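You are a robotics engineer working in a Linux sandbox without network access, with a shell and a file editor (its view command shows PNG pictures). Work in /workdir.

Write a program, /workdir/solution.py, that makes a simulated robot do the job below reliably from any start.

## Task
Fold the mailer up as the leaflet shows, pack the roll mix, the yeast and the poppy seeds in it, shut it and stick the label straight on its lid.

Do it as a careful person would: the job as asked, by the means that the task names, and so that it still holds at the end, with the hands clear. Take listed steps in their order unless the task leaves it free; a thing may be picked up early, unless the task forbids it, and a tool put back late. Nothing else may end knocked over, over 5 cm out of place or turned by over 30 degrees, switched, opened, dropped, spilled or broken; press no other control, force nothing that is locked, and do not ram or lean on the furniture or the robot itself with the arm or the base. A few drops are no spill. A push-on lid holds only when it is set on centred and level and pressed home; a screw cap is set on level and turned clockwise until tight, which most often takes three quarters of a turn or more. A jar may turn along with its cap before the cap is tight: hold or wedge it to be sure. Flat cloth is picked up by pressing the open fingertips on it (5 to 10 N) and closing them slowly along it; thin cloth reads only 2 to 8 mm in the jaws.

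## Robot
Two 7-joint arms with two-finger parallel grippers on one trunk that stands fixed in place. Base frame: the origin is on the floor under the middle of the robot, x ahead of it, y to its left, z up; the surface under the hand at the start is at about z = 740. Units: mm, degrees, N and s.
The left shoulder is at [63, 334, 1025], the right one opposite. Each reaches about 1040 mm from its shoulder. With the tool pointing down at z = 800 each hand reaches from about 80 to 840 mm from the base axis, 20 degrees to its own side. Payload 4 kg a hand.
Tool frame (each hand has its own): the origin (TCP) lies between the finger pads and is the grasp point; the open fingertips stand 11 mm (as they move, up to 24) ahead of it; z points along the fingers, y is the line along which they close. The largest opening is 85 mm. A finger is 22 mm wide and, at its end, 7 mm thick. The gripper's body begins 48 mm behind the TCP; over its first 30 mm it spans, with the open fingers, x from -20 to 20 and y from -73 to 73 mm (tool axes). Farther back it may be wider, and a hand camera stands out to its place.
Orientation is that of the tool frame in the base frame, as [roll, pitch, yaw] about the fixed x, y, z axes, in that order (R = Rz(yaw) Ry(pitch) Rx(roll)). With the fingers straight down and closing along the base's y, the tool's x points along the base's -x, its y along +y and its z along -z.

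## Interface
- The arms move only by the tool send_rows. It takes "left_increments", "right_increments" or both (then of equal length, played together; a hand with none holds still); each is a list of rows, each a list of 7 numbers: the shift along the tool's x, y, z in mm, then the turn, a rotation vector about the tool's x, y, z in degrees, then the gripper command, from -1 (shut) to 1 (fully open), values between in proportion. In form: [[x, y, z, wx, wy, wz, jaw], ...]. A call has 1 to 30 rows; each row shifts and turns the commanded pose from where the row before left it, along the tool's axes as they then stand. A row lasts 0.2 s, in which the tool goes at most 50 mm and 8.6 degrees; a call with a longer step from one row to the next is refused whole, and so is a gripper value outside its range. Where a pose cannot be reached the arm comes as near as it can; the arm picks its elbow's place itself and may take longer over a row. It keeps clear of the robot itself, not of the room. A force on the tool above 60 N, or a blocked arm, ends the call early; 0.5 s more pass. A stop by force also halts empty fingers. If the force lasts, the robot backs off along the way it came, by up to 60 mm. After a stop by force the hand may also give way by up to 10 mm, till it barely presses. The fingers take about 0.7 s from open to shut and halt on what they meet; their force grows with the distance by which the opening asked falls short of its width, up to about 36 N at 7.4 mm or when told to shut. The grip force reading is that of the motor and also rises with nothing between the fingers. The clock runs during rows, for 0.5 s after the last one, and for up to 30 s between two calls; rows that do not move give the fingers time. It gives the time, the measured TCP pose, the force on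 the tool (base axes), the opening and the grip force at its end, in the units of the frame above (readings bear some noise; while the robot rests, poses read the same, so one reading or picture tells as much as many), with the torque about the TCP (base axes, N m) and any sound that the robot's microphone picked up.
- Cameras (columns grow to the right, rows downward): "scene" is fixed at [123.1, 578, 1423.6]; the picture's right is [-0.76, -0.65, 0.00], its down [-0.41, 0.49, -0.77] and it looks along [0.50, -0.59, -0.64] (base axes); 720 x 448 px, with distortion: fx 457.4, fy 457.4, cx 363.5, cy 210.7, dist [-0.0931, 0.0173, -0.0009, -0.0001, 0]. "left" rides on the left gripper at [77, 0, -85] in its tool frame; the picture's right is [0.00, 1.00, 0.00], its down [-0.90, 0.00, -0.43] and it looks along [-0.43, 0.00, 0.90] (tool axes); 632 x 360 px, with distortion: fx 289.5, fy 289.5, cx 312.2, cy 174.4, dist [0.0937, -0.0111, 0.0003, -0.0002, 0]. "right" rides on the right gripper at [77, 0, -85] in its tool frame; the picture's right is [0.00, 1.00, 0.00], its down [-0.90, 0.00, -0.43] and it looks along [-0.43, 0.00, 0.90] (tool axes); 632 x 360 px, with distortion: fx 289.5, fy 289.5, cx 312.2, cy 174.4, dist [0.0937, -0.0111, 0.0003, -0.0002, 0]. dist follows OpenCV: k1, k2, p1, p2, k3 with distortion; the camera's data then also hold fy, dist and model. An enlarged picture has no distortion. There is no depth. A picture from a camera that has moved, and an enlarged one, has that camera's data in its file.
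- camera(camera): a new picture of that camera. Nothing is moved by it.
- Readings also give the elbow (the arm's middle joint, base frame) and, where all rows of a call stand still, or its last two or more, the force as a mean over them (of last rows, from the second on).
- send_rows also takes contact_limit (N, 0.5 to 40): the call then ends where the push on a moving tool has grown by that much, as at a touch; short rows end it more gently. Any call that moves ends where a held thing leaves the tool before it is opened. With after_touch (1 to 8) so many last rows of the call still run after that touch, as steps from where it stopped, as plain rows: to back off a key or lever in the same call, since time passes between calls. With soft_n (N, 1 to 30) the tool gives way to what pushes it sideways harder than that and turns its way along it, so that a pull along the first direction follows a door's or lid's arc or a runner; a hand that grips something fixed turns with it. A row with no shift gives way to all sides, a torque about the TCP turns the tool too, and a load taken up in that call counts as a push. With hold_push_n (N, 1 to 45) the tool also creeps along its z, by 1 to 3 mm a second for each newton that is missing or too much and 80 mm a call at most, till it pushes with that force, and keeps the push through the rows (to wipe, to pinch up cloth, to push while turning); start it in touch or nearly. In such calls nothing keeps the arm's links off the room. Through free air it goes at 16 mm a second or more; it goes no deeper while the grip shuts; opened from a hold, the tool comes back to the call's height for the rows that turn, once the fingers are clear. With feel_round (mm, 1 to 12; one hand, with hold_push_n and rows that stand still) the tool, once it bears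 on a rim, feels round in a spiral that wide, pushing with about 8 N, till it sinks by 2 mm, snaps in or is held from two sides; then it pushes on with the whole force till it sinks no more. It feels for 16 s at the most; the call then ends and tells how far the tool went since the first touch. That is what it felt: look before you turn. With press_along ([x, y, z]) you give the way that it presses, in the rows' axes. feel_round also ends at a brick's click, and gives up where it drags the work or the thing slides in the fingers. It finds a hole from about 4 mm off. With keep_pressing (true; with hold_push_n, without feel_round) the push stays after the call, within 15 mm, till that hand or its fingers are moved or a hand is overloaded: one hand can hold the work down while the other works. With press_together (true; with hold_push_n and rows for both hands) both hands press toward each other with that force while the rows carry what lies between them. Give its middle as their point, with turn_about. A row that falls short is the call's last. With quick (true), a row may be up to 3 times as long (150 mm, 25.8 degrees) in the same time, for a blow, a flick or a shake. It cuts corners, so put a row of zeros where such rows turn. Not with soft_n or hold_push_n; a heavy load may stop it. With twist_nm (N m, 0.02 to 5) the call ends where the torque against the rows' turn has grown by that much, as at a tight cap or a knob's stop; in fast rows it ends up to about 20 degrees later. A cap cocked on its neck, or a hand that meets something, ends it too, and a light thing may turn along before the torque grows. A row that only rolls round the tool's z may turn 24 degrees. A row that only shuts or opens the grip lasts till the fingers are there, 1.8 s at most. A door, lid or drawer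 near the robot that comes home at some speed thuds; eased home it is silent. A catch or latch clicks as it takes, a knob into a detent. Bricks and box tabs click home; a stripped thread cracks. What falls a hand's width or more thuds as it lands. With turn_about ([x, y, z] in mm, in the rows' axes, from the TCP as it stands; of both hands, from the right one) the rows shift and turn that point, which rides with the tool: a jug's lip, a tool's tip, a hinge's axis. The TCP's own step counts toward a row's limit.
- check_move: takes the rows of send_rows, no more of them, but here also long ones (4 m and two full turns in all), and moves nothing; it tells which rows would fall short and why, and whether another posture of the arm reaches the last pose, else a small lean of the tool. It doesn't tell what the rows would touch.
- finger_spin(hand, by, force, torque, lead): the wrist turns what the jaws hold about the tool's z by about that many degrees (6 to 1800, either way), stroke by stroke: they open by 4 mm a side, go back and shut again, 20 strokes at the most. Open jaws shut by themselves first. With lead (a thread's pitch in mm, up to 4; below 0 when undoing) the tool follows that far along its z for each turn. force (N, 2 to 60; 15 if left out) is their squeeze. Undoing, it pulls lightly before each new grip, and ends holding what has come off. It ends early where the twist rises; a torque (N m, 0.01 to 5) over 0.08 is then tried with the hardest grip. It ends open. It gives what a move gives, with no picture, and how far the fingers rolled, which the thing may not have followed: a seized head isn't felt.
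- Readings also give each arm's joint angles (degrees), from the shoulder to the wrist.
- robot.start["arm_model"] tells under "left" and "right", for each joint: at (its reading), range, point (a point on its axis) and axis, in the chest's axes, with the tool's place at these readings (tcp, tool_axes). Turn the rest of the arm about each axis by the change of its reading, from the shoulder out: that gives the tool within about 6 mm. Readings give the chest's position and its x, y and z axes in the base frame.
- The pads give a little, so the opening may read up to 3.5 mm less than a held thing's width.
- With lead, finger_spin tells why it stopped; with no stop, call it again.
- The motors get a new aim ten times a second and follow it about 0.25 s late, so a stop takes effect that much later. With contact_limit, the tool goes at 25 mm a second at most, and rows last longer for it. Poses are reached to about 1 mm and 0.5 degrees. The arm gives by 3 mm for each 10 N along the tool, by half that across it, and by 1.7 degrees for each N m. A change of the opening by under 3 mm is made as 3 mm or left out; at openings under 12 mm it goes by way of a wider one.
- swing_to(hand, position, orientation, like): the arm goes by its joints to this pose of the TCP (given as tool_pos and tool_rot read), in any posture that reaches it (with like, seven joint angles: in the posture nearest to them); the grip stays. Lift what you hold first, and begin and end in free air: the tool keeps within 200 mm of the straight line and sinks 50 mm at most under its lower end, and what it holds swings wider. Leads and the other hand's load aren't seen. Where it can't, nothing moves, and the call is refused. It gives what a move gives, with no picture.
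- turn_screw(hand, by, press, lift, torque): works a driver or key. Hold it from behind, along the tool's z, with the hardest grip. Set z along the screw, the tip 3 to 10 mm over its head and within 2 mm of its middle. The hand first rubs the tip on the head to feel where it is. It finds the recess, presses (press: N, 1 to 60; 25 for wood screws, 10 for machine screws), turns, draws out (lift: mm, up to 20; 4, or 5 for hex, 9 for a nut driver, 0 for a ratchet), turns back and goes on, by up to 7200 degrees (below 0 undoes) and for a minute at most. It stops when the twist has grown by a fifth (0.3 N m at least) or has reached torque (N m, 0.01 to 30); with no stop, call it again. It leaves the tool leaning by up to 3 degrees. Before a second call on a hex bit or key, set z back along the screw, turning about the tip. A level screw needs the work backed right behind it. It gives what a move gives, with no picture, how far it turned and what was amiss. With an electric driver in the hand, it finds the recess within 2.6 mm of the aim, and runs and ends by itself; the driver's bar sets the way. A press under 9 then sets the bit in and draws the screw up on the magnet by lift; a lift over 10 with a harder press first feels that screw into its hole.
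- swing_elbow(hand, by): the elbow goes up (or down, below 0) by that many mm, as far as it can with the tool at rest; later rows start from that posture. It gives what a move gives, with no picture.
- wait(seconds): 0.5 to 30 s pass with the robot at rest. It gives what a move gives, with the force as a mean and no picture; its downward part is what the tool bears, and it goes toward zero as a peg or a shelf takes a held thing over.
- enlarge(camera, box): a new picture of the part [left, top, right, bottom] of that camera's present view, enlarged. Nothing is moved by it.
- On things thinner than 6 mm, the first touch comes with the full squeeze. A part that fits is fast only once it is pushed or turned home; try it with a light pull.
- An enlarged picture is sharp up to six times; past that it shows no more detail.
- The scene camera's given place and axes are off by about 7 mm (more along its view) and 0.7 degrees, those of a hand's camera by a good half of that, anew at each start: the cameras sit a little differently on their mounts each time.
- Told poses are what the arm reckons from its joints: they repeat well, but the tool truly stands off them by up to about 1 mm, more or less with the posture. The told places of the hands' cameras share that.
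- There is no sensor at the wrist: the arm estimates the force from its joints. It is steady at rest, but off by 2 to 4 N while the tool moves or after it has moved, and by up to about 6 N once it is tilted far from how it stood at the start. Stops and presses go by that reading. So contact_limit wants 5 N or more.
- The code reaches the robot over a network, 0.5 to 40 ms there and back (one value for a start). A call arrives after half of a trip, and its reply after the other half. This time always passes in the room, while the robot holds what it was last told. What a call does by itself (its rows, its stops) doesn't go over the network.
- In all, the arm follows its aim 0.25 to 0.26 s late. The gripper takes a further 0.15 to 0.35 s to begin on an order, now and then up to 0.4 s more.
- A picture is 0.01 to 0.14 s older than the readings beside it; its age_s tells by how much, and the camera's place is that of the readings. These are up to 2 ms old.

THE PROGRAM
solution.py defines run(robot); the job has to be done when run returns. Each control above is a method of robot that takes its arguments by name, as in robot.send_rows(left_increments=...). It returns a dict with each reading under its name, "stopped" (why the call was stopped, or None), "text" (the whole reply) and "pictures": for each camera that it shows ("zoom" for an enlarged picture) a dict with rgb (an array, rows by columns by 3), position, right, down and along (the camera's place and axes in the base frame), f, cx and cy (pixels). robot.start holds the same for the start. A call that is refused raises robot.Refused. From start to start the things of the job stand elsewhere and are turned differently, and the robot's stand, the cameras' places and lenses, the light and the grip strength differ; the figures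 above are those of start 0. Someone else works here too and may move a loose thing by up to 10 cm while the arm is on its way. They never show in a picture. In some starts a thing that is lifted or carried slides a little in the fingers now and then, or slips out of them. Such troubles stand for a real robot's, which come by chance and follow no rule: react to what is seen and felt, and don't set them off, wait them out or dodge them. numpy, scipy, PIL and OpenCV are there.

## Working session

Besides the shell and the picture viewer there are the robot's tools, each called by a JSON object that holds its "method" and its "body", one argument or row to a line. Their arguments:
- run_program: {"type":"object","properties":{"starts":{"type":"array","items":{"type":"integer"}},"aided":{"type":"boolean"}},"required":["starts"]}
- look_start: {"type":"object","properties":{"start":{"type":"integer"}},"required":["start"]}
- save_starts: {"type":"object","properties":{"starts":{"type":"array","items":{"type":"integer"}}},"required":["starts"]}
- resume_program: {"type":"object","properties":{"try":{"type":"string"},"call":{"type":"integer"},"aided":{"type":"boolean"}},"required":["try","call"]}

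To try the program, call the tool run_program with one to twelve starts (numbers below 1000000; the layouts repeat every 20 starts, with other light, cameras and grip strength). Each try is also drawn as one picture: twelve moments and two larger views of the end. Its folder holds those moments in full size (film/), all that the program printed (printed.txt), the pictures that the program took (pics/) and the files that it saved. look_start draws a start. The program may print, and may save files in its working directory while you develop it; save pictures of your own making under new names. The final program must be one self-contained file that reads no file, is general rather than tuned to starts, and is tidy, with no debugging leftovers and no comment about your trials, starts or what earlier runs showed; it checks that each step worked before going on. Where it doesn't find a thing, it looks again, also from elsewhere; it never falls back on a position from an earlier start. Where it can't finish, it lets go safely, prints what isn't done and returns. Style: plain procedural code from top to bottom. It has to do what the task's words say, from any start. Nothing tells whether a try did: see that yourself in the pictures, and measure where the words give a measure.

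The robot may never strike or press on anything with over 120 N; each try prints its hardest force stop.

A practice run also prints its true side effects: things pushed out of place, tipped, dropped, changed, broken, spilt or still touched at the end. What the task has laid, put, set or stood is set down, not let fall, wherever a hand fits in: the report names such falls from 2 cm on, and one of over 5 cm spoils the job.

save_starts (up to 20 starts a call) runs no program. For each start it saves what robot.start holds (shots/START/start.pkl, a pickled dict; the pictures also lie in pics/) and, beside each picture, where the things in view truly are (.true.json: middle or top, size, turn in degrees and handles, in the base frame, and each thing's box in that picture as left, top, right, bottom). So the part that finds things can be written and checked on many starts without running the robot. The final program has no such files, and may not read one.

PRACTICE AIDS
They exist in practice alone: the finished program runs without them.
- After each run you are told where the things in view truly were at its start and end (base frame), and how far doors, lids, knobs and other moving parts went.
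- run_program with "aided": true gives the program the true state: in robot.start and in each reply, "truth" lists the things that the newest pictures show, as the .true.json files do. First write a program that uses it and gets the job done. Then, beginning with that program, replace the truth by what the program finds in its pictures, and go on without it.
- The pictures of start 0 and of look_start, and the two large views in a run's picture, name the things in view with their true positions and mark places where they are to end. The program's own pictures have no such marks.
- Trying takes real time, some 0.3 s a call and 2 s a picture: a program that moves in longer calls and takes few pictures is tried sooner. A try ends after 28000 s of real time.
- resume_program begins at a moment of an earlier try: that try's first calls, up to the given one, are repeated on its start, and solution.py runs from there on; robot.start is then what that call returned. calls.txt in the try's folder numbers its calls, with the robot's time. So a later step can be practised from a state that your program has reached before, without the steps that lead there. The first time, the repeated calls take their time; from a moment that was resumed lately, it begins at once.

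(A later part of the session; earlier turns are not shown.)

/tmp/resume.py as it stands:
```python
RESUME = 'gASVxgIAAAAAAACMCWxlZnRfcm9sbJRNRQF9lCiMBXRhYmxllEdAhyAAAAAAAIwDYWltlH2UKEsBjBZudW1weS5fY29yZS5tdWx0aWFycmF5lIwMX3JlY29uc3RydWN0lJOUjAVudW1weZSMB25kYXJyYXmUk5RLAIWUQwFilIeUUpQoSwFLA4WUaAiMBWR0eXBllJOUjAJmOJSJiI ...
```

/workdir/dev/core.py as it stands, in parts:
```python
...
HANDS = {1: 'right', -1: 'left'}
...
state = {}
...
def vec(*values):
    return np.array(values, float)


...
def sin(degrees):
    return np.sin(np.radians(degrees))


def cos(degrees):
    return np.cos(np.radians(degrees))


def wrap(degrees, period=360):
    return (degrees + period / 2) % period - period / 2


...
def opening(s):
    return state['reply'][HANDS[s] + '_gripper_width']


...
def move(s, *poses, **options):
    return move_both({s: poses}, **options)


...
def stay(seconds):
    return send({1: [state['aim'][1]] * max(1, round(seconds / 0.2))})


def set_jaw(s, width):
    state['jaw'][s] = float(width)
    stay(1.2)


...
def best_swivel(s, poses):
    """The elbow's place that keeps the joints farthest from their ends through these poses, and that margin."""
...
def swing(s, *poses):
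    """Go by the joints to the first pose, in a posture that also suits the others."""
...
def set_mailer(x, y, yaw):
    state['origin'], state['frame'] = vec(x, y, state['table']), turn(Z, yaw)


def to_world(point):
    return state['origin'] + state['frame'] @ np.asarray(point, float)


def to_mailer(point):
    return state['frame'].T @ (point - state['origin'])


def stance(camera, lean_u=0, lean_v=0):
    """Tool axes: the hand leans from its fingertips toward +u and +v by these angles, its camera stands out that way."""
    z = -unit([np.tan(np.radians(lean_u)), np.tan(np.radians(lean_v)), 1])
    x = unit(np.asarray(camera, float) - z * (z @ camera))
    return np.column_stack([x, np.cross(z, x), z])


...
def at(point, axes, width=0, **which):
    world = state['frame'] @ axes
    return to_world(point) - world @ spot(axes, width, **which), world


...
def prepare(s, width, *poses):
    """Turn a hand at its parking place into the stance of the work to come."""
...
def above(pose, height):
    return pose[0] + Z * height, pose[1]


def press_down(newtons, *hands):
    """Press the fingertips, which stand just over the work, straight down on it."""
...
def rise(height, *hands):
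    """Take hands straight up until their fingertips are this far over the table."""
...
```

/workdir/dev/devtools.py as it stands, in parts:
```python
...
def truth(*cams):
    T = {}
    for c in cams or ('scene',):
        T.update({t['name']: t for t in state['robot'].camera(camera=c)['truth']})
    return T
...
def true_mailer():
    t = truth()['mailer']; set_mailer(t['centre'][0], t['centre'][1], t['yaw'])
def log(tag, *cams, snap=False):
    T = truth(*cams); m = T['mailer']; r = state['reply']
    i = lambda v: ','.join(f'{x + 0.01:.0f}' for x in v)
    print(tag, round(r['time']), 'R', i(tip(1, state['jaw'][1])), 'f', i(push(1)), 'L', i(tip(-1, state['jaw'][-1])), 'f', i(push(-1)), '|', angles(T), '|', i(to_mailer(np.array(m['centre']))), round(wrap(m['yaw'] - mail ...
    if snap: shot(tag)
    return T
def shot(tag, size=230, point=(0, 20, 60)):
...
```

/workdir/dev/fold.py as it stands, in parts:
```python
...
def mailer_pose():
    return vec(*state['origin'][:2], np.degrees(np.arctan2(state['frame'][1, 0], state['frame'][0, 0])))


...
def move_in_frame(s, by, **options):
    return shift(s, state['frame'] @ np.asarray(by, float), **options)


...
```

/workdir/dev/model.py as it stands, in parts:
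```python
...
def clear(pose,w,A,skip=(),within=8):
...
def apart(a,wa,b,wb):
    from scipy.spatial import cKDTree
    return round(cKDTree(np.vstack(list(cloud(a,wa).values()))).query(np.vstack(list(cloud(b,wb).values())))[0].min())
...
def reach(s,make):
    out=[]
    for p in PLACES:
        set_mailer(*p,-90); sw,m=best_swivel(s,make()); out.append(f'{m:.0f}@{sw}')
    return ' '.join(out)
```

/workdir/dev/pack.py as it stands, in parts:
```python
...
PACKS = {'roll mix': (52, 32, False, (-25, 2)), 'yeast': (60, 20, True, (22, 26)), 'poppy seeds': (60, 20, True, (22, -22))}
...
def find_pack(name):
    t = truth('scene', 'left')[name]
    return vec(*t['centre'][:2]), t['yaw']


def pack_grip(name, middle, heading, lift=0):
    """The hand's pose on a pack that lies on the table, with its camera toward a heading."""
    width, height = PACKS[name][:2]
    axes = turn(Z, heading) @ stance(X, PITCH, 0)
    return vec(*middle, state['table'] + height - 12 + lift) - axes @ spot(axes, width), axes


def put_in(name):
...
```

```bash
cd /workdir && cat dev/fold.py && cat dev/pack.py && cat dev/e1.py && cat dev/devtools.py && cat dev/mk.sh
```

```text
# ---------------------------------------------------------------- folding

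def mailer_pose():
    return vec(*state['origin'][:2], np.degrees(np.arctan2(state['frame'][1, 0], state['frame'][0, 0])))


def slide_mailer(goal):
    """Slide and turn the flat blank under the fingertips of both hands."""
    start = mailer_pose()
    points = {s: vec(128 * s, 0, 0) for s in HANDS}
    downs = {s: at(points[s] + Z * 7, stance([0, -1, 0])) for s in HANDS}
    for s in HANDS:
        prepare(s, 0, downs[s])
    move_both({s: [above(downs[s], 120), downs[s]] for s in HANDS})
    press_down(10, 1, -1)
    log('pressed')
    offsets = {s: state['aim'][s][0] - to_world(points[s]) for s in HANDS}
    ways = {s: [] for s in HANDS}
    for k in np.linspace(0.2, 1, 5):
        set_mailer(*(start + (goal - start) * k))
        for s in HANDS:
            ways[s].append((to_world(points[s]) + offsets[s], state['aim'][s][1]))
    move_both(ways, step=12)
    log('slid')
    rise(150, 1, -1)


def move_in_frame(s, by, **options):
    return shift(s, state['frame'] @ np.asarray(by, float), **options)


def hold(s, point, axes, width=0, newtons=40):
    """Hold the card down with the fingertips of one hand."""
    down = at(point, axes, width)
    low = 6 + 11 * abs(axes[2, 0]) + (7 + width / 2) * abs(axes[2, 1])
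    state['jaw'][s] = width
    move(s, above(down, 140), above(down, low))
    press_down(newtons, s)


def lift_flap(s, hinge, inward, camera, length, preloads):
    """Raise a flat flap by the friction of a pad on its edge, while the other hand holds the blank, and pinch it upright."""
    hinge, inward = np.asarray(hinge, float), np.asarray(inward, float)

    def pad(out, height, width=85):
        return at(hinge - inward * out + Z * height, stance(camera, *(-2.5 * inward[:2])), width, pad=inward)

    state['jaw'][s] = 85
    for preload in preloads:
        move(s, pad(length + 10, 90), pad(length + 10, 15))
        move(s, pad(length + 8, -1.5), step=8)
        move(s, pad(length - 4, -1.5), step=4)
        short = (state['aim'][s][0] - measured(s)[0]) @ state['frame'] @ inward - 4
        move_in_frame(-s, -inward * preload * 0.6, step=4)
        move(s, pad(length + short - preload, -1.5), step=4)
        free = push(s)
        move(s, *[pad(short + (length - preload) * cos(a), (length - preload * 0.6) * sin(a) - 1 + min(a / 5, 3))
                  for a in range(6, 67, 6)], step=8)
        raised = push(s) @ unit(inward - Z) > 4
        log(f'flap {short:.1f} {free}')
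        move(s, pad(length + 14, 56), step=15)
        move_in_frame(-s, inward * preload * 0.6, step=4)
        if raised:
            break
    else:
        raise Failed('a flap does not come up')
    state['jaw'][s] = 36
    move(s, pad(length + 14, 56, 36))
    stay(0.4)
    move(s, *[pad(out, height, 36) for out, height in ((length + 14, 14), (length - 10, 14), (length - 22, 22), (length - 35, 29), (10, 31))], step=10)
    log('up80')
    state['jaw'][s] = 0
    stay(0.4)
    move(s, at(hinge + Z * 30, stance(camera)), step=4)
    stay(0.8)
    log('pinched')
    print(opening(s))


def lift_front_wall():
    holding = stance(X, 25, 0)
    prepare(-1, 85, at([-28, -80, 0], stance(-X)))
    prepare(1, 0, at([35, 15, 0], holding))
    hold(1, [35, 15, 0], holding, newtons=42)
    true_mailer()
    lift_flap(-1, [-28, -59, 0], Y, -X, 57, (13, 15, 17, 17))


def break_back_crease():
    """With the back wall held flat, tip the base up by the pinched front wall."""
    def tipped(angle):
        lean = angle / 3
        return at([-28, 59 - 118 * cos(angle) + 30 * sin(lean), 118 * sin(angle) + 30 * cos(lean)], stance(-X, 0, lean))

    rise(100, 1)
    hold(1, [35, 100, 0], stance(X, 25, 0))
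    move(-1, *[tipped(a) for a in range(6, 61, 6)], step=14)
    stay(8)
    move(-1, *[tipped(a) for a in range(54, 29, -6)], step=14)
    rise(150, 1)
    move(-1, *[tipped(a) for a in range(24, -1, -6)], step=14)
    hold(1, [190, 0, 0], stance(X, 8, 0), 85)
    log('side held')


def press_over(s, pressing):
    """Press a wall far over and keep it there, making up for the arm's give, until its crease has set."""
    beyond = 0
    for angle in [140, 144, 148, 151, 154] + [155] * 6:
        position, axes = pressing(angle)
        onward = unit(pressing(angle + 1)[0] - position)
        move(s, (position + onward * beyond, axes), step=5)
        stay(0.4)
        beyond = np.clip(beyond + 0.8 * (position - measured(s)[0]) @ onward, 0, 16)
        if angle in (148, 154): log(f'over{angle} {beyond:.1f}')
    log(f'over {beyond:.1f}')


def crease_back_wall():
    def behind(angle, r=48, lean=10, u=-30):
        axes, normal = stance(Y, -lean, 0), vec(0, -sin(angle), cos(angle))
        x, y, z = axes.T @ normal
        gap = 1.5 + 11 * abs(x) + 7 * abs(y) + max(0, -z * 28)
        return at(vec(u, 59 + r * cos(angle), 1.5 + r * sin(angle)) - normal * gap, axes)

    set_jaw(-1, 30)
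    rise(150, -1)
    true_mailer()
    beside = behind(20, 188, 45, -110)
    over = [behind(a, 188, 45, -62) for a in range(20, 131, 10)] + [behind(134, 140, 35, -62), behind(136, 90, 20, -45), behind(137)]
    prepare(-1, 0, beside, *over[::2])
    move(-1, above(beside, 120), beside, *over, step=25)
    press_over(-1, behind)
    move(-1, *over[:4:-1], behind(70, 188, 45, -170), step=25)
    log('free')


def crease_front_wall():
    def face(angle, r=44):
        return at([-28, -59 - r * cos(angle) - 1.5 * sin(angle), 1.5 + r * sin(angle) - 1.5 * cos(angle)], axes, lead=Y)

    axes = stance(-X, 0, 0)
    over = [at([-28, -105, 22], axes, lead=Y)] + [face(a) for a in range(75, 136, 15)]
    prepare(-1, 0, *over)
    true_mailer()
    move(-1, at([-28, -130, 120], axes), at([-28, -130, 22], axes))
    move(-1, *over, step=12)
    press_over(-1, face)
    move(-1, *over[:0:-1], at([-28, -100, 44], axes), step=12)
    rise(150, -1)
    log('free')


def fold_ears(s):
    """Wipe the two ears of one side round their creases, well past square, since they spring back."""
    def wiper(end, angle, clear=0):
        dodge = np.interp(angle, [40, 100], [0, 1]) * (end > 0)
        axes = stance(vec(s * cos(60 * dodge), -sin(60 * dodge), 0), (30 - 10 * dodge) * s, np.interp(angle, [0, 50], [0, -14]) * (end > 0))
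        along, outward = vec(s * cos(angle), -end * sin(angle), 0), vec(s * sin(angle), end * cos(angle), 0)
        x, y, _ = axes.T @ outward
        radius, height = np.interp(angle, [0, 60], [46, 42]), np.interp(angle, [60, 100], [30, 22])
        return at(vec(95 * s, 60 * end, height) + along * radius + outward * (1.5 + 11 * abs(x) + 8 * abs(y) + clear), axes)

    prepare(s, 0, wiper(1, -45), wiper(1, 125), wiper(-1, 125))
    for end in (1, -1):
        first = at([125 * s, 125 * end, 30], stance(X * s, 30 * s, 0))
        aside = at([165 * s, 125 * end, 160], stance(X * s, 30 * s, 0))
        move(s, aside, first)
        log('ear start', HANDS[s], 'scene')
        move(s, *[wiper(end, a) for a in range(-35, 126, 10)], step=10)
        log('ear', HANDS[s], 'scene')
        stay(6)
        move(s, *[wiper(end, a) for a in range(120, 49, -10)], step=14)
        move(s, wiper(end, 40, 10), at([170 * s, 50 * end, 50], stance(X * s, 30 * s, 0)), at([180 * s, 50 * end, 160], stance(X * s, 30 * s, 0)))
        log('ear free', HANDS[s], 'scene')


def left_ears():
    true_mailer()
    fold_ears(-1)


def right_ears():
    hold(-1, [-45, 0, 0], stance(-X, -15, 0))
    rise(150, 1)
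    true_mailer()
    fold_ears(1)


def raise_side_wall(s):
    """Lift the side's outer strip, pinch it and draw the whole side upright by it."""
    axes = stance(-Y)

    def drawn(angle):
        return at([s * (98 + 62 * cos(angle)), 0, 30 + 59 * sin(angle)], axes)

    prepare(s, 85, at([220 * s, 0, 0], axes), drawn(90), at([95 * s, 30, 12], stance(-Y, 0, -40)))
    true_mailer()
    lift_flap(s, [160 * s, 0, 0], -X * s, -Y, 58.3, (10, 13, 15, 15))
    move(s, *[drawn(a) for a in range(12, 93, 10)], step=12)
    stay(5)
    log('held')
    set_jaw(s, 30)
    rise(160, s)
    log('free', HANDS[s], 'scene')


def nudge_walls(s):
    """Push the front wall and the lid upright, so that the ears stand low enough for the side to roll over them."""
    axes = stance(-Y)
    state['jaw'][s] = 0
    move(s, at([65 * s, -105, 160], axes), at([65 * s, -105, 45], axes))
    move(s, at([65 * s, -55, 45], axes, lead=Y), step=10)
    move(s, at([65 * s, -95, 45], axes), at([65 * s, -95, 120], axes), at([60 * s, -10, 255], axes),
         at([55 * s, 140, 255], axes), at([55 * s, 140, 200], axes))
    move(s, at([55 * s, 44, 200], axes, lead=-Y), step=15)
    log('back', HANDS[s], 'scene')
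    move(s, at([55 * s, 100, 200], axes), at([55 * s, 100, 255], axes), at([150 * s, 0, 255], axes))


def roll_side_wall(s):
    """Roll the inner wall over with one finger while the other one comes down outside the outer wall."""
    axes = stance(-Y)
    state['jaw'][s] = 48
    move(s, at([175 * s, 0, 150], axes, 48, pad=X * s), at([175 * s, 0, 92], axes, 48, pad=X * s))
    move(s, *[at([u * s, 0, z], axes, 48, pad=X * s) for u, z in ((125, 96), (95, 96), (75, 88), (64, 76), (58, 64), (56, 54))], step=10)
    log('roll', HANDS[s], 'scene')
    for gap, height in ((42, 45), (34, 37), (24, 30), (14, 27)):
        state['jaw'][s] = gap
        move(s, at([102 * s, 0, height], axes, gap, pad=-X * s), step=3)
        log(f'gap{gap} {opening(s)}', HANDS[s], 'scene')


def click_side_wall(s):
    """Lean the hand along the wall, which the jaws guide, until its palm presses the wall's top and the tabs snap into their slots."""
    axes = stance(-Y, 0, -40)
    move(s, at([95 * s, 30, 22], axes), step=8, angle=6)
    log('leant', HANDS[s], 'scene')
    before, free = state['clicks'], force(s)
    for gap in (9, 8, 9.5, 6.5):
        set_jaw(s, gap)
        for height in (15, 10, 6, 2, -2, -6):
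            move(s, at([95 * s, 30, height], axes), step=2.5)
            log(f'down{height} {opening(s)}', HANDS[s], 'scene')
            if (force(s) - free)[2] > (26 if state['clicks'] >= before + 2 else 36):
                break
        if state['clicks'] >= before + 2:
            break
        state['jaw'][s] = 14
        move(s, at([95 * s, 30, 17], axes), step=5)
    else:
        raise Failed('the tabs of a side wall do not snap into their slots')
    state['jaw'][s] = 24
    move(s, at([95 * s, 30, 20], axes), step=5)
    move(s, at([95 * s, 0, 110], stance(-Y, 0, -20)))
    log('up', HANDS[s], 'scene', snap=True)


def right_wall():
    raise_side_wall(1)


def right_roll():
    nudge_walls(1)
    roll_side_wall(1)
    click_side_wall(1)


def left_wall():
    true_mailer()
    prepare(1, 0, at([45, 0, 0], stance(X, 15, 0)))
    rise(150, -1)
    move(-1, (park_pose(-1, None)[0], state['aim'][-1][1]))
    hold(1, [45, 0, 0], stance(X, 15, 0))
    raise_side_wall(-1)


def left_roll():
    roll_side_wall(-1)
    click_side_wall(-1)
    rise(150, 1)


# ---------------------------------------------------------------- packing

# name: width between the jaws, height, whether the jaws close along its long side, its place in the mailer
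PACKS = {'roll mix': (52, 32, False, (-25, 2)), 'yeast': (60, 20, True, (22, 26)), 'poppy seeds': (60, 20, True, (22, -22))}
PITCH = 15


def find_pack(name):
    t = truth('scene', 'left')[name]
    return vec(*t['centre'][:2]), t['yaw']


def pack_grip(name, middle, heading, lift=0):
    """The hand's pose on a pack that lies on the table, with its camera toward a heading."""
    width, height = PACKS[name][:2]
    axes = turn(Z, heading) @ stance(X, PITCH, 0)
    return vec(*middle, state['table'] + height - 12 + lift) - axes @ spot(axes, width), axes


def put_in(name):
    width, height, lengthwise, (u, v) = PACKS[name]
    middle, yaw = find_pack(name)
    true_mailer()
    laid = at([u, v, 3 + height - 12], stance(-Y, 0, -PITCH), width)
    headings = [yaw + 90 * lengthwise + half for half in (0, 180)]
    home = mailer_pose()[2] - 90
    heading = max(headings, key=lambda h: min(20, best_swivel(-1, [pack_grip(name, middle, h, 100), pack_grip(name, middle, h), laid])[1]) - abs(wrap(h - home)) / 20)
    state['jaw'][-1] = 85
    rise(200, -1)
    swing(-1, pack_grip(name, middle, heading, 180), pack_grip(name, middle, heading), laid)
    move(-1, pack_grip(name, middle, heading, 40))
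    move(-1, pack_grip(name, middle, heading), step=15)
    set_jaw(-1, width - 3)
    print(name, heading, opening(-1), state['reply']['left_grip_force'])
    move(-1, pack_grip(name, middle, heading, 10), step=5)
    print('lift10', truth('left')[name]['centre'], opening(-1), force(-1))
    if not move(-1, pack_grip(name, middle, heading, 80), step=25, carrying=True):
        print(truth('left')[name], opening(-1))
        set_jaw(-1, 85)
        return put_in(name)
    print('lifted', force(-1), opening(-1))
    move(-1, above(laid, 77), step=30, carrying=True)
    move(-1, above(laid, -2), step=10, contact_limit=6)
    log('laid')
    set_jaw(-1, width + 6)
    rise(60, -1)
    if name == 'roll mix':
        axes = stance(-Y, 0, -PITCH)
        state['jaw'][-1] = 0
        move(-1, at([22, 2, 60], axes))
        move(-1, at([22, 2, 16], axes), at([-14.5, 2, 16], axes), at([0, 2, 16], axes), step=10)
    rise(120, -1)
    T = log('packed', 'scene', 'left', snap=True)
    print(to_mailer(np.array(T[name]['centre'])), T[name]['yaw'], T[name]['tilt'])


def pack_all():
    move(1, (park_pose(1, None)[0], state['aim'][1][1]))
    for name in PACKS:
        put_in(name)

def setup():
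    true_mailer()
    slide_mailer(vec(410, 70, -88))
    true_mailer()
def run(robot): dev_run(robot, [setup, lift_front_wall, break_back_crease, crease_back_wall, crease_front_wall, left_ears, right_ears, right_wall, right_roll, left_wall, left_roll, pack_all])


# ---------------------------------------------------------------- DEV
import time as _time
np.set_printoptions(suppress=True, linewidth=200, precision=1)
def trace(r, extra=None):
    rem = [l[:170] for l in r['text'].split('\n') if not l.startswith(('time', 'left_', 'right_', 'chest', 'left joints', 'right joints', 'stops so far'))]
    if extra: rem.append(extra)
    if rem: print('  !', round(r['time']), [x.replace('the held thing left the tool; the commanded pose is now the measured one', 'LEFT')[:110] for x in rem])
def truth(*cams):
    T = {}
    for c in cams or ('scene',):
        T.update({t['name']: t for t in state['robot'].camera(camera=c)['truth']})
    return T
def short(n): return ''.join(w[0] for w in n.split()[1:]).upper()
def angles(T):
    last = state.setdefault('angles', {}); out = []
    for n, t in sorted(T.items()):
        if 'now' in t and abs(t['now'] - last.get(n, 0)) > 0.9: out.append(f"{short(n)}={t['now']:.0f}"); last[n] = t['now']
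    return ' '.join(out)
def true_mailer():
    t = truth()['mailer']; set_mailer(t['centre'][0], t['centre'][1], t['yaw'])
def log(tag, *cams, snap=False):
    T = truth(*cams); m = T['mailer']; r = state['reply']
    i = lambda v: ','.join(f'{x + 0.01:.0f}' for x in v)
    print(tag, round(r['time']), 'R', i(tip(1, state['jaw'][1])), 'f', i(push(1)), 'L', i(tip(-1, state['jaw'][-1])), 'f', i(push(-1)), '|', angles(T), '|', i(to_mailer(np.array(m['centre']))), round(wrap(m['yaw'] - mailer_pose()[2])), m['tilt'])
    if snap: shot(tag)
    return T
def shot(tag, size=230, point=(0, 20, 60)):
    from PIL import Image
    p = state['robot'].start['pictures']['scene'] if 'scene' in state['robot'].start['pictures'] else state['robot'].camera(camera='scene')['pictures']['scene']
    d = to_world(point) - p['position']; z = d @ p['along']
    x, y, w = p['cx'] + p['f'] * (d @ p['right']) / z, p['cy'] + p['f'] * (d @ p['down']) / z, p['f'] * size / z
    x, y = np.clip(x, w, 720 - w), np.clip(y, w * .625, 448 - w * .625)
    r = state['robot'].enlarge(camera='scene', box=[int(x - w), int(y - w * .625), int(x + w), int(y + w * .625)])
    state['n'] = state.get('n', 0) + 1
    Image.fromarray(r['pictures']['zoom']['rgb']).save(f"s{state['n']:02d}_{tag}.png")
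import pickle as _pickle, base64 as _b64
class Counted:
    def __init__(s, robot, n): s.r, s.n, s.start, s.Refused = robot, n, robot.start, robot.Refused
    def __getattr__(s, k):
        def f(**kw):
            s.n += 1
            return getattr(s.r, k)(**kw)
        return f
def dev_run(robot, steps):
    t0 = _time.time()
    names = [f.__name__ for f in steps]
    if RESUME:
        name, n, saved = _pickle.loads(_b64.b64decode(RESUME))
        state['clicks'] = 0; state.update(saved); state['robot'] = Counted(robot, n); state['reply'] = robot.start
        steps = steps[names.index(name):] if name in names else steps[[i for i, k in enumerate(names) if k == saved['last']][0] + 1:]
    else:
        begin(Counted(robot, 0))
    def ck(name):
        _pickle.dump((name, state['robot'].n, {k: v for k, v in state.items() if k not in ('robot', 'reply')}), open(f'ck_{name}.pkl', 'wb'))
    for f in steps:
        ck(f.__name__)
        try: f()
        except Failed as e: print('FAILED in', f.__name__, e); shot('failed'); return
        state['last'] = f.__name__
    ck('end')
    print('real', round(_time.time() - t0))
#!/bin/sh
# mk.sh [runnumber step]  -> solution.py ; with args embeds that checkpoint and prints try + call
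cd /workdir/dev
python3 - "$@" > /tmp/resume.py <<'P'
import sys,glob,pickle,base64
if len(sys.argv)>2:
    d=glob.glob('/workdir/runs/%03d_*'%int(sys.argv[1]))[0]; b=open(f'{d}/ck_{sys.argv[2]}.pkl','rb').read()
    print('RESUME =',repr(base64.b64encode(b).decode())); print('try',d.split('/')[-1],'call',pickle.loads(b)[1],file=sys.stderr)
else: print('RESUME = None')
P
cat core.py devtools.py /tmp/resume.py $(ls see.py fold.py pack.py shut.py 2>/dev/null) e1.py > ../solution.py; python3 -m py_compile ../solution.py; date +%T
```

{"method": "resume_program", "body": {
  "try": "037_start1",
  "call": 325,
  "aided": true
}}

```text
start 1: the program ran to its end; ended at 562 s after 99 calls; force stops 0; side effects: kit yeast is still touched; picture: runs/038_start1/film.png
truly, at the start (base frame, mm): mailer middle [401.0, 103.0, 741.0], turned -104.0 degrees; roll mix middle [614.0, 396.0, 756.0], turned -65.0 degrees; mailer inside top [405.0, 102.0, 743.0], turned -104.0 degrees; yeast middle [407.0, 440.0, 750.0], turned -83.0 degrees; poppy seeds middle [559.0, 270.0, 750.0], turned 98.0 degrees; label middle [534.0, -235.0, 815.0], turned -78.0 degrees; mailer right back ear middle [456.0, -36.0, 741.0], turned to 0.0 degrees (shut 90.0, open 0.0); mailer right lid wing middle [546.0, -44.0, 741.0], turned to 0.0 degrees (shut 90.0, open 0.0); mailer right wall top middle [363.0, -53.0, 741.0], turned to 0.0 degrees (shut 90.0, open 0.0); mailer right outer wall middle [370.0, -21.0, 741.0], turned to -0.0 degrees (shut 90.0, open 0.0); mailer right inner wall middle [355.0, -84.0, 741.0], turned to 0.0 degrees (shut 90.0, open 0.0); label feeder middle [569.0, -227.0, 777.0], turned -78.0 degrees; mailer back wall middle [486.0, 82.0, 741.0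], turned to -0.0 degrees (shut 90.0, open 0.0); mailer lid middle [570.0, 61.0, 741.0], turned to -0.0 degrees (shut 90.0, open 0.0); mailer right front ear middle [288.0, 6.0, 741.0], turned to -0.0 degrees (shut 90.0, open 0.0); mailer left inner wall middle [446.0, 289.0, 741.0], turned to 0.0 degrees (shut 90.0, open 0.0)
truly, at the end (base frame, mm): mailer middle [401.0, -118.0, 741.0], turned -90.0 degrees; roll mix middle [416.0, 128.0, 756.0], turned -2.0 degrees; mailer inside top [405.0, -118.0, 743.0], turned -90.0 degrees; yeast middle [425.0, -111.0, 830.0], turned 84.0 degrees; poppy seeds middle [559.0, 270.0, 750.0], turned 98.0 degrees; label middle [534.0, -235.0, 815.0], turned -78.0 degrees; mailer lid middle [460.0, -117.0, 857.0], turned to 0.2 degrees (shut 90.0, open 0.0); mailer back wall middle [460.0, -117.0, 771.0], turned to 90.0 degrees (shut 90.0, open 0.0); mailer left wall top middle [401.0, -22.0, 800.0], turned to 83.4 degrees (shut 90.0, open 0.0); mailer tuck flap middle [460.0, -117.0, 940.0], turned to 0.8 degrees (shut 90.0, open 0.0); mailer front wall middle [342.0, -118.0, 770.0], turned to 89.3 degrees (shut 90.0, open 0.0); mailer left lid wing middle [460.0, -9.0, 858.0], turned to 1.0 degrees (shut 90.0, open 0.0); mailer left inner wall middle [401.0, -26.0, 772.0], turned to 95.9 degrees (shut 90.0, open 0.0); mailer right wall top middle [402.0, -213.0, 800.0], turned to 81.8 degrees (shut 90.0, open 0.0); mailer left outer wall middle [401.0, -19.0, 771.0], turned to 89.6 degrees (shut 90.0, open 0.0); mailer right lid wing middle [460.0, -226.0, 858.0], turned to 0.3 degrees (shut 90.0, open 0.0)
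truly, parts that move: mailer right back ear turns from 90 (shut) to 0 (open) degrees: 0 at the start, 0 to 89.5 on the way, 89.5 at the end; mailer right lid wing turns from 90 (shut) to 0 (open) degrees: 0 at the start, 0 to 0.3 on the way, 0.3 at the end; mailer right wall top turns from 90 (shut) to 0 (open) degrees: 0 at the start, 0 to 82.3 on the way, 81.8 at the end; mailer right outer wall turns from 90 (shut) to 0 (open) degrees: -0 at the start, -0 to 89.6 on the way, 89.6 at the end; mailer right inner wall turns from 90 (shut) to 0 (open) degrees: 0 at the start, 0 to 97.5 on the way, 97.5 at the end; mailer back wall turns from 90 (shut) to 0 (open) degrees: -0 at the start, -0 to 90 on the way, 90 at the end; mailer lid turns from 90 (shut) to 0 (open) degrees: -0 at the start, -1.4 to 0.9 on the way, 0.2 at the end; mailer right front ear turns from 90 (shut) to 0 (open) degrees: -0 at the start, -0 to 89.5 on the way, 89.5 at the end
roll 468 R 46,-1,5 f -4,1,-36 L -80,0,55 f 0,-1,-4 | FW=88 LBE=90 LFE=90 LIW=94 LOW=90 LWT=12 RFE=90 RIW=97 ROW=90 RWT=82 | 0,0,1 0 0
gap42 42.0 470 R 46,-1,5 f -3,1,-37 L -81,0,46 f -1,-2,-4 | LIW=108 LOW=89 | 0,0,1 0 0
gap34 34.0 471 R 46,-1,5 f -3,1,-37 L -85,-0,38 f -2,-1,-3 | LIW=124 LOW=88 LWT=10 RBE=90 | 0,0,1 0 0
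gap24 24.4 472 R 46,-1,5 f -3,1,-36 L -89,0,31 f -4,-0,-5 | LIW=141 LOW=90 | 0,0,1 0 0
gap14 18.8 473 R 46,-1,5 f -3,1,-37 L -90,0,30 f -10,1,-7 | LIW=136 LWT=23 | 0,0,1 0 0
  ! 477 ['stopped in row 4 (left hand): LEFT']
leant 480 R 45,0,5 f -4,1,-38 L -93,30,23 f -0,6,-5 | LIW=126 LWT=46 | -1,2,1 -1 0
down15 10.8 483 R 45,0,5 f -4,1,-38 L -95,32,19 f 4,2,-12 | BW=88 | -1,2,1 -1 0
down10 10.4 484 R 45,0,5 f -4,1,-38 L -95,33,16 f 2,2,-16 |  | -1,2,1 -1 0
down6 10.0 485 R 45,0,5 f -4,1,-38 L -96,32,14 f 3,3,-24 |  | -1,2,1 -1 0
down2 10.4 486 R 45,0,5 f -4,0,-38 L -95,32,14 f 4,4,-30 |  | -1,2,1 -1 0
down-2 10.4 487 R 45,0,5 f -4,0,-38 L -96,32,13 f 5,4,-41 |  | -1,2,1 -1 0
down-6 10.4 488 R 45,0,5 f -4,0,-38 L -96,32,13 f 4,2,-47 |  | -1,2,1 -1 0
down15 9.2 492 R 45,0,5 f -4,1,-39 L -96,31,16 f 5,3,-7 |  | -1,2,1 -1 0
down10 9.2 493 R 45,0,5 f -4,1,-38 L -96,32,16 f 5,3,-16 |  | -1,2,1 -1 0
down6 9.6 494 R 45,0,5 f -4,1,-38 L -96,32,15 f 5,5,-23 |  | -1,2,1 -1 0
  ! 495 ['heard: click, click']
down2 9.6 495 R 45,0,5 f -4,1,-38 L -96,32,13 f 4,3,-28 |  | -1,2,1 -1 0
down-2 9.6 496 R 45,0,5 f -4,1,-38 L -96,32,12 f 4,3,-36 | BW=89 FW=89 | -1,2,1 -1 0
up 499 R 45,0,5 f -4,1,-38 L -95,-1,111 f -1,-1,-0 | LIW=96 LOW=90 LWT=84 | -1,2,1 -1 0
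roll mix 115.0 51.6 9.8
lift10 [614.0, 396.0, 765.0] 51.2 [ 1.5 -0.8 -2.4]
lifted [ 1.2 -0.1 -1.6] 51.2
laid 529 R 325,-1,265 f -0,-1,1 L -26,1,20 f -0,1,-1 | BW=90 LLW=2 | 124,-40,1 -10 0
packed 538 R 325,-1,265 f -0,-0,2 L -1,0,120 f -1,-1,-1 |  | 193,-8,1 4 0
[-52.    0.2  16. ] -2.0 0
yeast 7.0 59.6 7.7
lift10 [407.0, 439.0, 760.0] 59.6 [ 0.5 -0.6 -1.7]
lifted [ 1.  -1.5 -1.7] 59.6
  ! 562 ['left hand out of reach, approached as far as the arm can: row 22 (row 22: joint 7 at its end (1 is at the shou']
FAILED in pack_all an arm was stopped: out of reach
```

View /workdir/runs/038_start1/film.png

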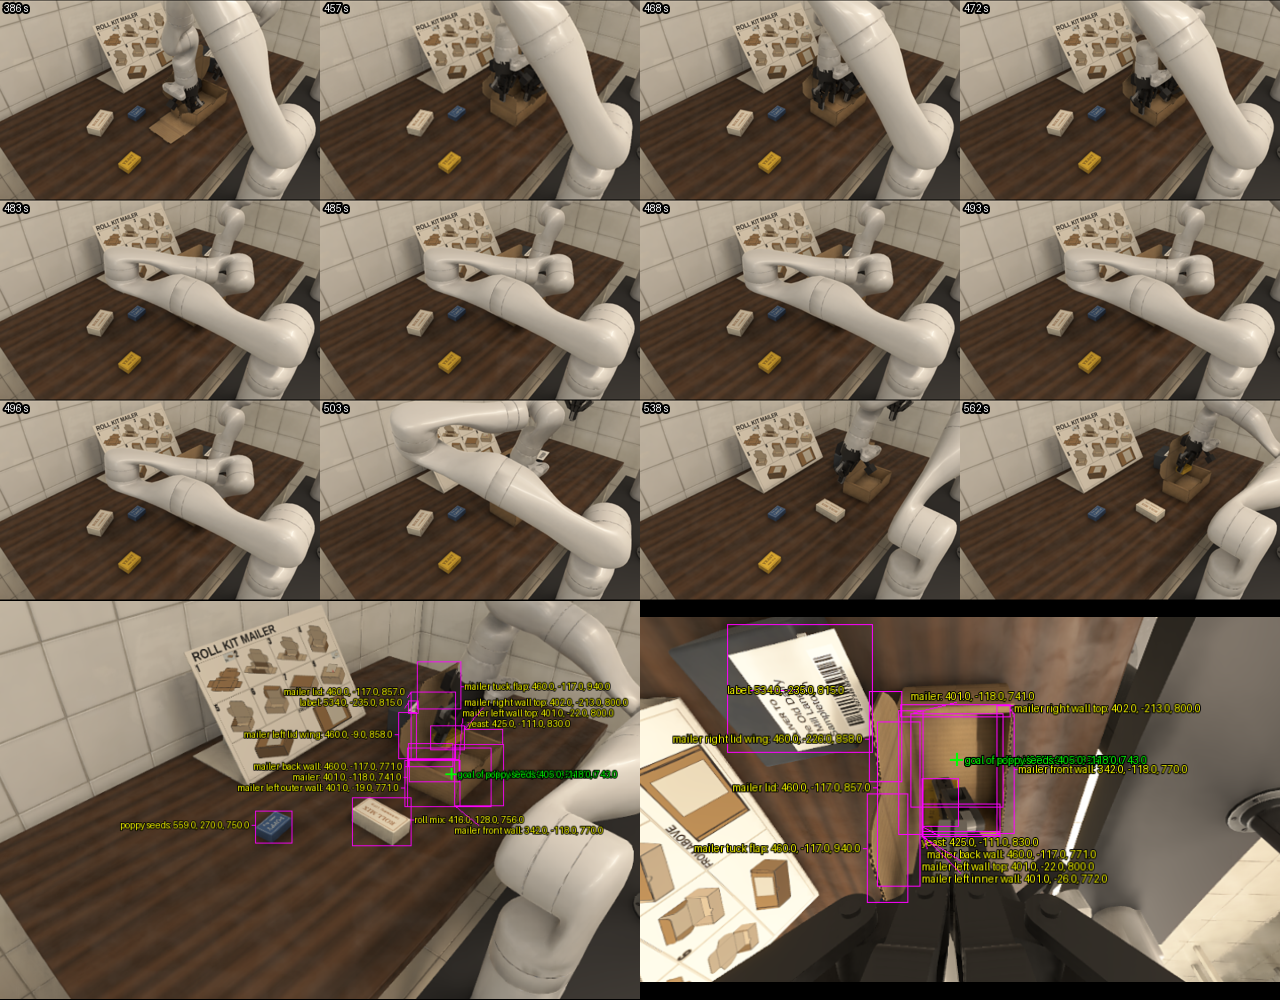

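```bash
cd /workdir && cat dev/model.py
```

```text
# offline collision / reach checks
import sys; sys.path.insert(0,'/workdir/dev')
exec(open('/workdir/dev/core.py').read())
np.set_printoptions(suppress=True, linewidth=200, precision=1)
def mirror(p): return [(-u,v) for u,v in p]
PAN={'base':(None,None,None,[(-98,-59),(98,-59),(98,59),(-98,59)]),
 'FW':('base',(0,-59),-X,[(-95,-59),(95,-59),(95,-116),(-95,-116)]),
 'BW':('base',(0,59),X,[(-95,59),(95,59),(95,117),(-95,117)]),
 'L':('BW',(0,117),X,[(-87,117),(87,117),(87,231.7),(-87,231.7)]),
 'TF':('L',(0,231.7),X,[(-82,231.7),(82,231.7),(82,268),(70,283),(-70,283),(-82,268)])}
for s,n in((1,'R'),(-1,'L')):
    m=(lambda p:p) if s>0 else mirror
    PAN[n+'FE']=('FW',(95*s,0),-Y*s,m([(95,-62),(149.5,-62),(149.5,-100),(124,-113.5),(95,-115)]))
    PAN[n+'BE']=('BW',(95*s,0),-Y*s,m([(95,62),(149.5,62),(149.5,100),(124,113.5),(95,115)]))
    PAN[n+'LW']=('L',(87*s,0),-Y*s,m([(87,121),(103,128),(118,141),(129,155),(135,169),(135,208),(87,225)]))
    PAN[n+'OW']=('base',(98*s,0),-Y*s,m([(98,-60),(156.4,-60),(156.4,60),(98,60)]))
    PAN[n+'WT']=(n+'OW',(156.4*s,0),-Y*s,m([(156.4,-56),(163.2,-56),(163.2,56),(156.4,56)]))
    PAN[n+'IW']=(n+'WT',(163.2*s,0),-Y*s,m([(163.2,-56),(218.3,-53),(218.3,53),(163.2,56)]))
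def frames(A):
    F={}
    for n,(par,h,ax,poly) in PAN.items():
        if par is None: F[n]=(np.eye(3),vec(0,0,1.5)); continue
        R,t=F[par]; r=turn(ax,A.get(n,0)); h=vec(*h,0); F[n]=(R@r,t+R@(h-r@h))
    return F
def box(x0,x1,y0,y1,z0,z1,d=4):
    g=np.stack(np.meshgrid(*[np.linspace(a,b,max(2,int((b-a)/d)+1)) for a,b in((x0,x1),(y0,y1),(z0,z1))]),-1).reshape(-1,3)
    return g[(np.isclose(g,[x0,y0,z0])|np.isclose(g,[x1,y1,z1])).any(1)]
def cyl(r,z0,z1): 
    a=np.linspace(0,6.28,40); return np.array([(r*np.cos(t),r*np.sin(t),z) for z in np.arange(z0,z1+1,6) for t in a])
def hand(w):
    t=tip_length(w); h=w/2; P={}
    P['finger']=np.vstack([box(-11,11,h,h+7,t-6,t,2),box(-11,11,h,h+12.5,t-39,t-6,3)]); 
    k=[]
    for z in np.arange(t-44,-83,-4):
        y=np.interp(z,[-82,-62,t-44],[45+w*.2,60+13*w/85,h+28]); k.append(box(-19,19,0 if z<-48 else max(0,h-5),y,z,z+.1))
    P['knuckle']=np.vstack(k)
    for n in('finger','knuckle'): P[n]=np.vstack([P[n],P[n]*[1,-1,1]])
    P['body']=np.vstack([box(-30,30,-37,37,-100,-82),cyl(37,-132,-100),cyl(46,-330,-132)])
    P['cam']=box(37,97,-22,22,-113,-82); P['box']=box(-53,-32,-18,18,-118,-82); P['hump']=box(30,80,-48,48,-175,-132,6)
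    return P
_H={}
def cloud(pose,w):
    if w not in _H: _H[w]=hand(w)
    return {n:(p@pose[1].T+pose[0]-state['origin'])@state['frame'] for n,p in _H[w].items()}
def polydist(q,poly):
    poly=np.array(poly,float); a=poly; b=np.roll(poly,-1,0); e=b-a
    t=np.clip(((q[:,None]-a)*e).sum(-1)/(e*e).sum(-1),0,1); d=np.linalg.norm(q[:,None]-a-t[...,None]*e,axis=-1).min(1)
    c=e[:,0]*(q[:,None,1]-a[:,1])-e[:,1]*(q[:,None,0]-a[:,0])
    return np.where((c>=0).all(1)|(c<=0).all(1),0,d)
def clear(pose,w,A,skip=(),within=8):
    out=[]; F=frames(A)
    for part,p in cloud(pose,w).items():
        if p[:,2].min()<within and (part,'table') not in skip: out.append((round(p[:,2].min()),part,'table'))
        for n,(R,t) in F.items():
            if (part,n) in skip: continue
            q=(p-t)@R; q=q[abs(q[:,2])<within+2]
            if len(q):
                d=np.hypot(polydist(q[:,:2],PAN[n][3]),np.maximum(abs(q[:,2])-1.5,0)).min()
                if d<within: out.append((round(d),part,n))
    return ' '.join(f'{p}/{n}:{d}' for d,p,n in sorted(out))
def low(pose,w,z=80):
    p=np.vstack(list(cloud(pose,w).values())); p=p[p[:,2]<z]
    return (p[:,:2].min(0).round(),p[:,:2].max(0).round()) if len(p) else None
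def apart(a,wa,b,wb):
    from scipy.spatial import cKDTree
    return round(cKDTree(np.vstack(list(cloud(a,wa).values()))).query(np.vstack(list(cloud(b,wb).values())))[0].min())
state['table']=740.; set_mailer(450,80,-90)
PLACES=[(400,-40),(400,160),(490,-40),(490,160),(440,60)]
def reach(s,make):
    out=[]
    for p in PLACES:
        set_mailer(*p,-90); sw,m=best_swivel(s,make()); out.append(f'{m:.0f}@{sw}')
    return ' '.join(out)
```

```bash
cd /workdir && cat > dev/shut.py <<'E'


# ---------------------------------------------------------------- shutting

def steady(s):
    """Hold the tray down by the top of a side wall, outside the lid's way."""
    axes = stance(X * s, 20 * s, 0)
    down = at([93 * s, -16, 63.8], axes, 62, lead=-X * s)
    prepare(s, 62, down)
    true_mailer()
    down = at([93 * s, -16, 63.8], axes, 62, lead=-X * s)
    move(s, above(down, 130), above(down, 6))
    press_down(30, s)


def fold_wing(s):
    """Wipe a wing of the upright lid round its crease and squeeze it against the lid."""
    axes = stance(X * s, 45 * s, 0)

    def pad(u, v, z=112, width=42):
        return at([u * s, v, z], axes, width, pad=Y, lead=-X * s)

    wipe = [pad(87 + 40 * cos(a) + 1.5 * sin(a), 66 - 40 * sin(a) + 1.5 * cos(a)) for a in range(-15, 91, 15)]
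    prepare(s, 42, wipe[0], pad(52, 32.5))
    move(s, pad(190, 78, 180), pad(160, 78))
    move(s, *wipe, step=10)
    log('wing90', HANDS[s], 'scene')
    move(s, pad(75, 28), pad(64, 32.5), pad(52, 32.5), step=8)
    log('wing140', HANDS[s], 'scene')
    state['jaw'][s] = 14
    move(s, pad(52, 46.5, width=14), step=1)
    stay(8)
    log(f'squeezed {opening(s)}', HANDS[s], 'scene')
    set_jaw(s, 42)
    move(s, pad(64, 32.5), pad(75, 28), pad(100, 26), pad(150, 26, 170), step=14)
    log('wing free', HANDS[s], 'scene', snap=True)


def crease_tuck():
    """Pinch the tuck flap and bend it forward, but not so far that it loses its spring."""
    def pinch(angle, out=18):
        lid = -angle / 6
        return at([0, 59 - 114.7 * sin(lid) - out * sin(lid + angle), 59.7 + 114.7 * cos(lid) + out * cos(lid + angle)],
                  stance(X, 0, -lid - angle))

    state['jaw'][1] = 36
    rise(270, 1)
    swing(1, pinch(0, 100), pinch(0), pinch(72))
    move(1, pinch(0, 70), pinch(0), step=20)
    set_jaw(1, 0)
    log(f'tuck pinched {opening(1)}', 'right', 'scene')
    move(1, *[pinch(a) for a in range(6, 73, 6)], step=10)
    stay(6)
    log('tuck bent', 'right', 'scene', snap=True)
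    move(1, *[pinch(a) for a in range(66, 41, -6)], step=10)
    set_jaw(1, 40)
    move(1, pinch(42, 90))
    log('tuck free', 'right', 'scene')


def shut_lid():
    """One finger brings the lid down while the other one pushes the tuck flap in behind the front wall."""
    axes = stance(X, 0, -18)

    def on_lid(angle, out):
        return at([0, 59 - out * sin(angle) + 1.5 * cos(angle), 59.7 + out * cos(angle) + 1.5 * sin(angle)], axes, 76, pad=-Y)

    def front(v, z, width=76):
        return at([0, v, z], axes, width, pad=Y)

    state['jaw'][1] = 76
    move(1, above(on_lid(-14, 110), 80))
    move(1, on_lid(-14, 110), *[on_lid(a, np.interp(a, [0, 30, 72], [110, 100, 88])) for a in range(0, 73, 8)], step=14)
    log('lid down', 'right', 'scene', snap=True)
    for v in (-98, -88, -78, -68, -58, -48):
        move(1, front(v, 64.5), step=5)
        log(f'in{v}', 'right', 'scene')
    for width in (68, 60, 50):
        state['jaw'][1] = width
        move(1, front(-48, 64.5, width), step=1)
        log(f'w{width}', 'right', 'scene')
    shot('entered')
    move(1, front(-72, 64.5, 50), front(-74, 52, 50), step=5)
    log('nearly', 'right', 'scene')
    move(1, front(-74, 42, 50), step=3)
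    log('home', 'right', 'scene')
    stay(8)
    rise(120, 1)
    log('let go', 'right', 'scene', snap=True)
    rise(150, -1)
    stay(10)
    log('alone', 'right', 'scene', snap=True)


def left_wing():
    steady(1)
    log('steady')
    fold_wing(-1)


def right_wing():
    rise(190, 1)
    steady(-1)
    log('steady')
    fold_wing(1)
E
python3 - <<'E'
import re
s=open('/workdir/dev/pack.py').read()
a=s.index('def put_in'); b=s.index("    log('laid')")
s=s[:a]+'''def put_in(name):
    width, height, lengthwise, (u, v) = PACKS[name]
    middle, yaw = find_pack(name)
    true_mailer()
    home = mailer_pose()[2] - 90

    def carry(heading):
        lies = to_mailer(vec(*middle, 0))
        aside, beside, laid = (to_world(p)[:2] for p in ([min(lies[0], -250), lies[1], 0], [-250, v, 0], [u, v, 0]))
        return ([pack_grip(name, middle, heading, 80), pack_grip(name, aside, heading, 80)]
                + [pack_grip(name, aside + (beside - aside) * k, heading + (home - heading) * k, 80) for k in np.linspace(0.2, 1, 5)]
                + [pack_grip(name, laid, home, 80)])

    headings = home + wrap(yaw + 90 * lengthwise - home, 180) + vec(-180, 0, 180)
    heading = max(headings, key=lambda h: min(20, best_swivel(-1, [pack_grip(name, middle, h)] + carry(h))[1]) - abs(h - home) / 20)
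    way = carry(heading)
    prepare(-1, 85, pack_grip(name, middle, heading), *way)
    move(-1, pack_grip(name, middle, heading, 200), pack_grip(name, middle, heading, 40))
    move(-1, pack_grip(name, middle, heading), step=15)
    set_jaw(-1, width - 3)
    print(name, heading, opening(-1), state['reply']['left_grip_force'])
    move(-1, pack_grip(name, middle, heading, 10), step=5)
    if not move(-1, *way, step=30, carrying=True):
        print(truth('left')[name], opening(-1))
        set_jaw(-1, 85)
        return put_in(name)
    move(-1, above(way[-1], -55), step=15)
    move(-1, above(way[-1], -79), step=5, contact_limit=6)
'''+s[b:]
s=s.replace("    rise(120, -1)\n","    rise(120, -1)\n    move_in_frame(-1, -X * 200)\n")
open('/workdir/dev/pack.py','w').write(s)
E
sed -i 's/pack_all\])/pack_all, left_wing, right_wing, crease_tuck, shut_lid])/' dev/e1.py
cat > /tmp/t.py <<'E'
exec(open('/workdir/dev/model.py').read())
A=dict(FW=90,BW=90,RFE=90,LFE=90,RBE=90,LBE=90,ROW=90,LOW=90,RWT=84,LWT=84,RIW=96,LIW=96)
def st(s): return at([93 * s, -16, 63.8], stance(X * s, 20 * s, 0), 62, lead=-X * s)
print('steady',clear(st(1),62,A), reach(1,lambda:[st(1)]), reach(-1,lambda:[st(-1)]))
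set_mailer(410,70,-90)
for L in range(0,91,15): print(L,clear(st(-1),62,dict(A,L=L,TF=40 if L<70 else 100,LLW=92,RLW=92),skip=[('finger','LWT'),('finger','LOW'),('finger','LIW'),('finger','LFE'),('finger','LBE')]))
for s in (1,-1):
    axes = stance(X * s, 45 * s, 0)
    pad=lambda u,v,z=112,width=42: at([u * s, v, z], axes, width, pad=Y, lead=-X * s)
    print('wing',reach(s,lambda:[pad(127,78),pad(52,32.5)]))
set_mailer(410,70,-90)
for a in range(-15,91,15): print(a,clear(pad(87 + 40 * cos(a) + 1.5 * sin(a), 66 - 40 * sin(a) + 1.5 * cos(a)),42,dict(A,LLW=max(a,0))))
print(clear(pad(52,32.5),42,dict(A,LLW=143)),'|',clear(pad(52,46.5,width=14),14,dict(A,LLW=163)))
def pinch(angle, out=18):
    lid = -angle / 6
    return at([0, 59 - 114.7 * sin(lid) - out * sin(lid + angle), 59.7 + 114.7 * cos(lid) + out * cos(lid + angle)], stance(X, 0, -lid - angle))
print('pinch',reach(1,lambda:[pinch(0,100),pinch(0),pinch(72)]), reach(1,lambda:[at([0,-48,64],stance(X,0,-18))]))
set_mailer(410,70,-90)
print([apart(pinch(a),0,st(-1),62) for a in (0,36,72)], apart(at([0,-48,64.5],stance(X,0,-18),76,pad=Y),76,st(-1),62))
E
python3 /tmp/t.py; sh dev/mk.sh 38 pack_all
```

```text
steady finger/RWT:1 finger/ROW:2 finger/RIW:3 knuckle/RLW:4 finger/RFE:5 finger/FW:6 18@20 32@20 35@20 45@20 31@20 23@20 17@20 39@20 34@20 25@20
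0 finger/FW:6
15 finger/FW:6 finger/LLW:8
30 box/TF:6 finger/FW:6 finger/LLW:6
45 finger/LLW:5 finger/FW:6
60 finger/LLW:5 finger/FW:6
75 finger/LLW:5 finger/FW:6 finger/L:7
90 finger/FW:6 finger/LLW:6 finger/L:7
wing 28@20 37@20 46@20 55@20 38@20
wing 30@20 32@20 48@20 50@20 36@20
-15 finger/LLW:5
0 finger/LLW:0
15 finger/LLW:0
30 finger/LLW:0
45 finger/LLW:0
60 finger/LLW:0
75 finger/LLW:0
90 finger/LLW:0 finger/L:8
finger/LLW:0 | finger/L:0 finger/LLW:0 knuckle/L:0 knuckle/LLW:0
pinch -57@70 -40@-20 -40@70 -180@20 -42@70 21@20 21@50 32@-10 20@-10 19@40
[91, 74, 48] 35
23:17:29try 038_start1 call 388
```

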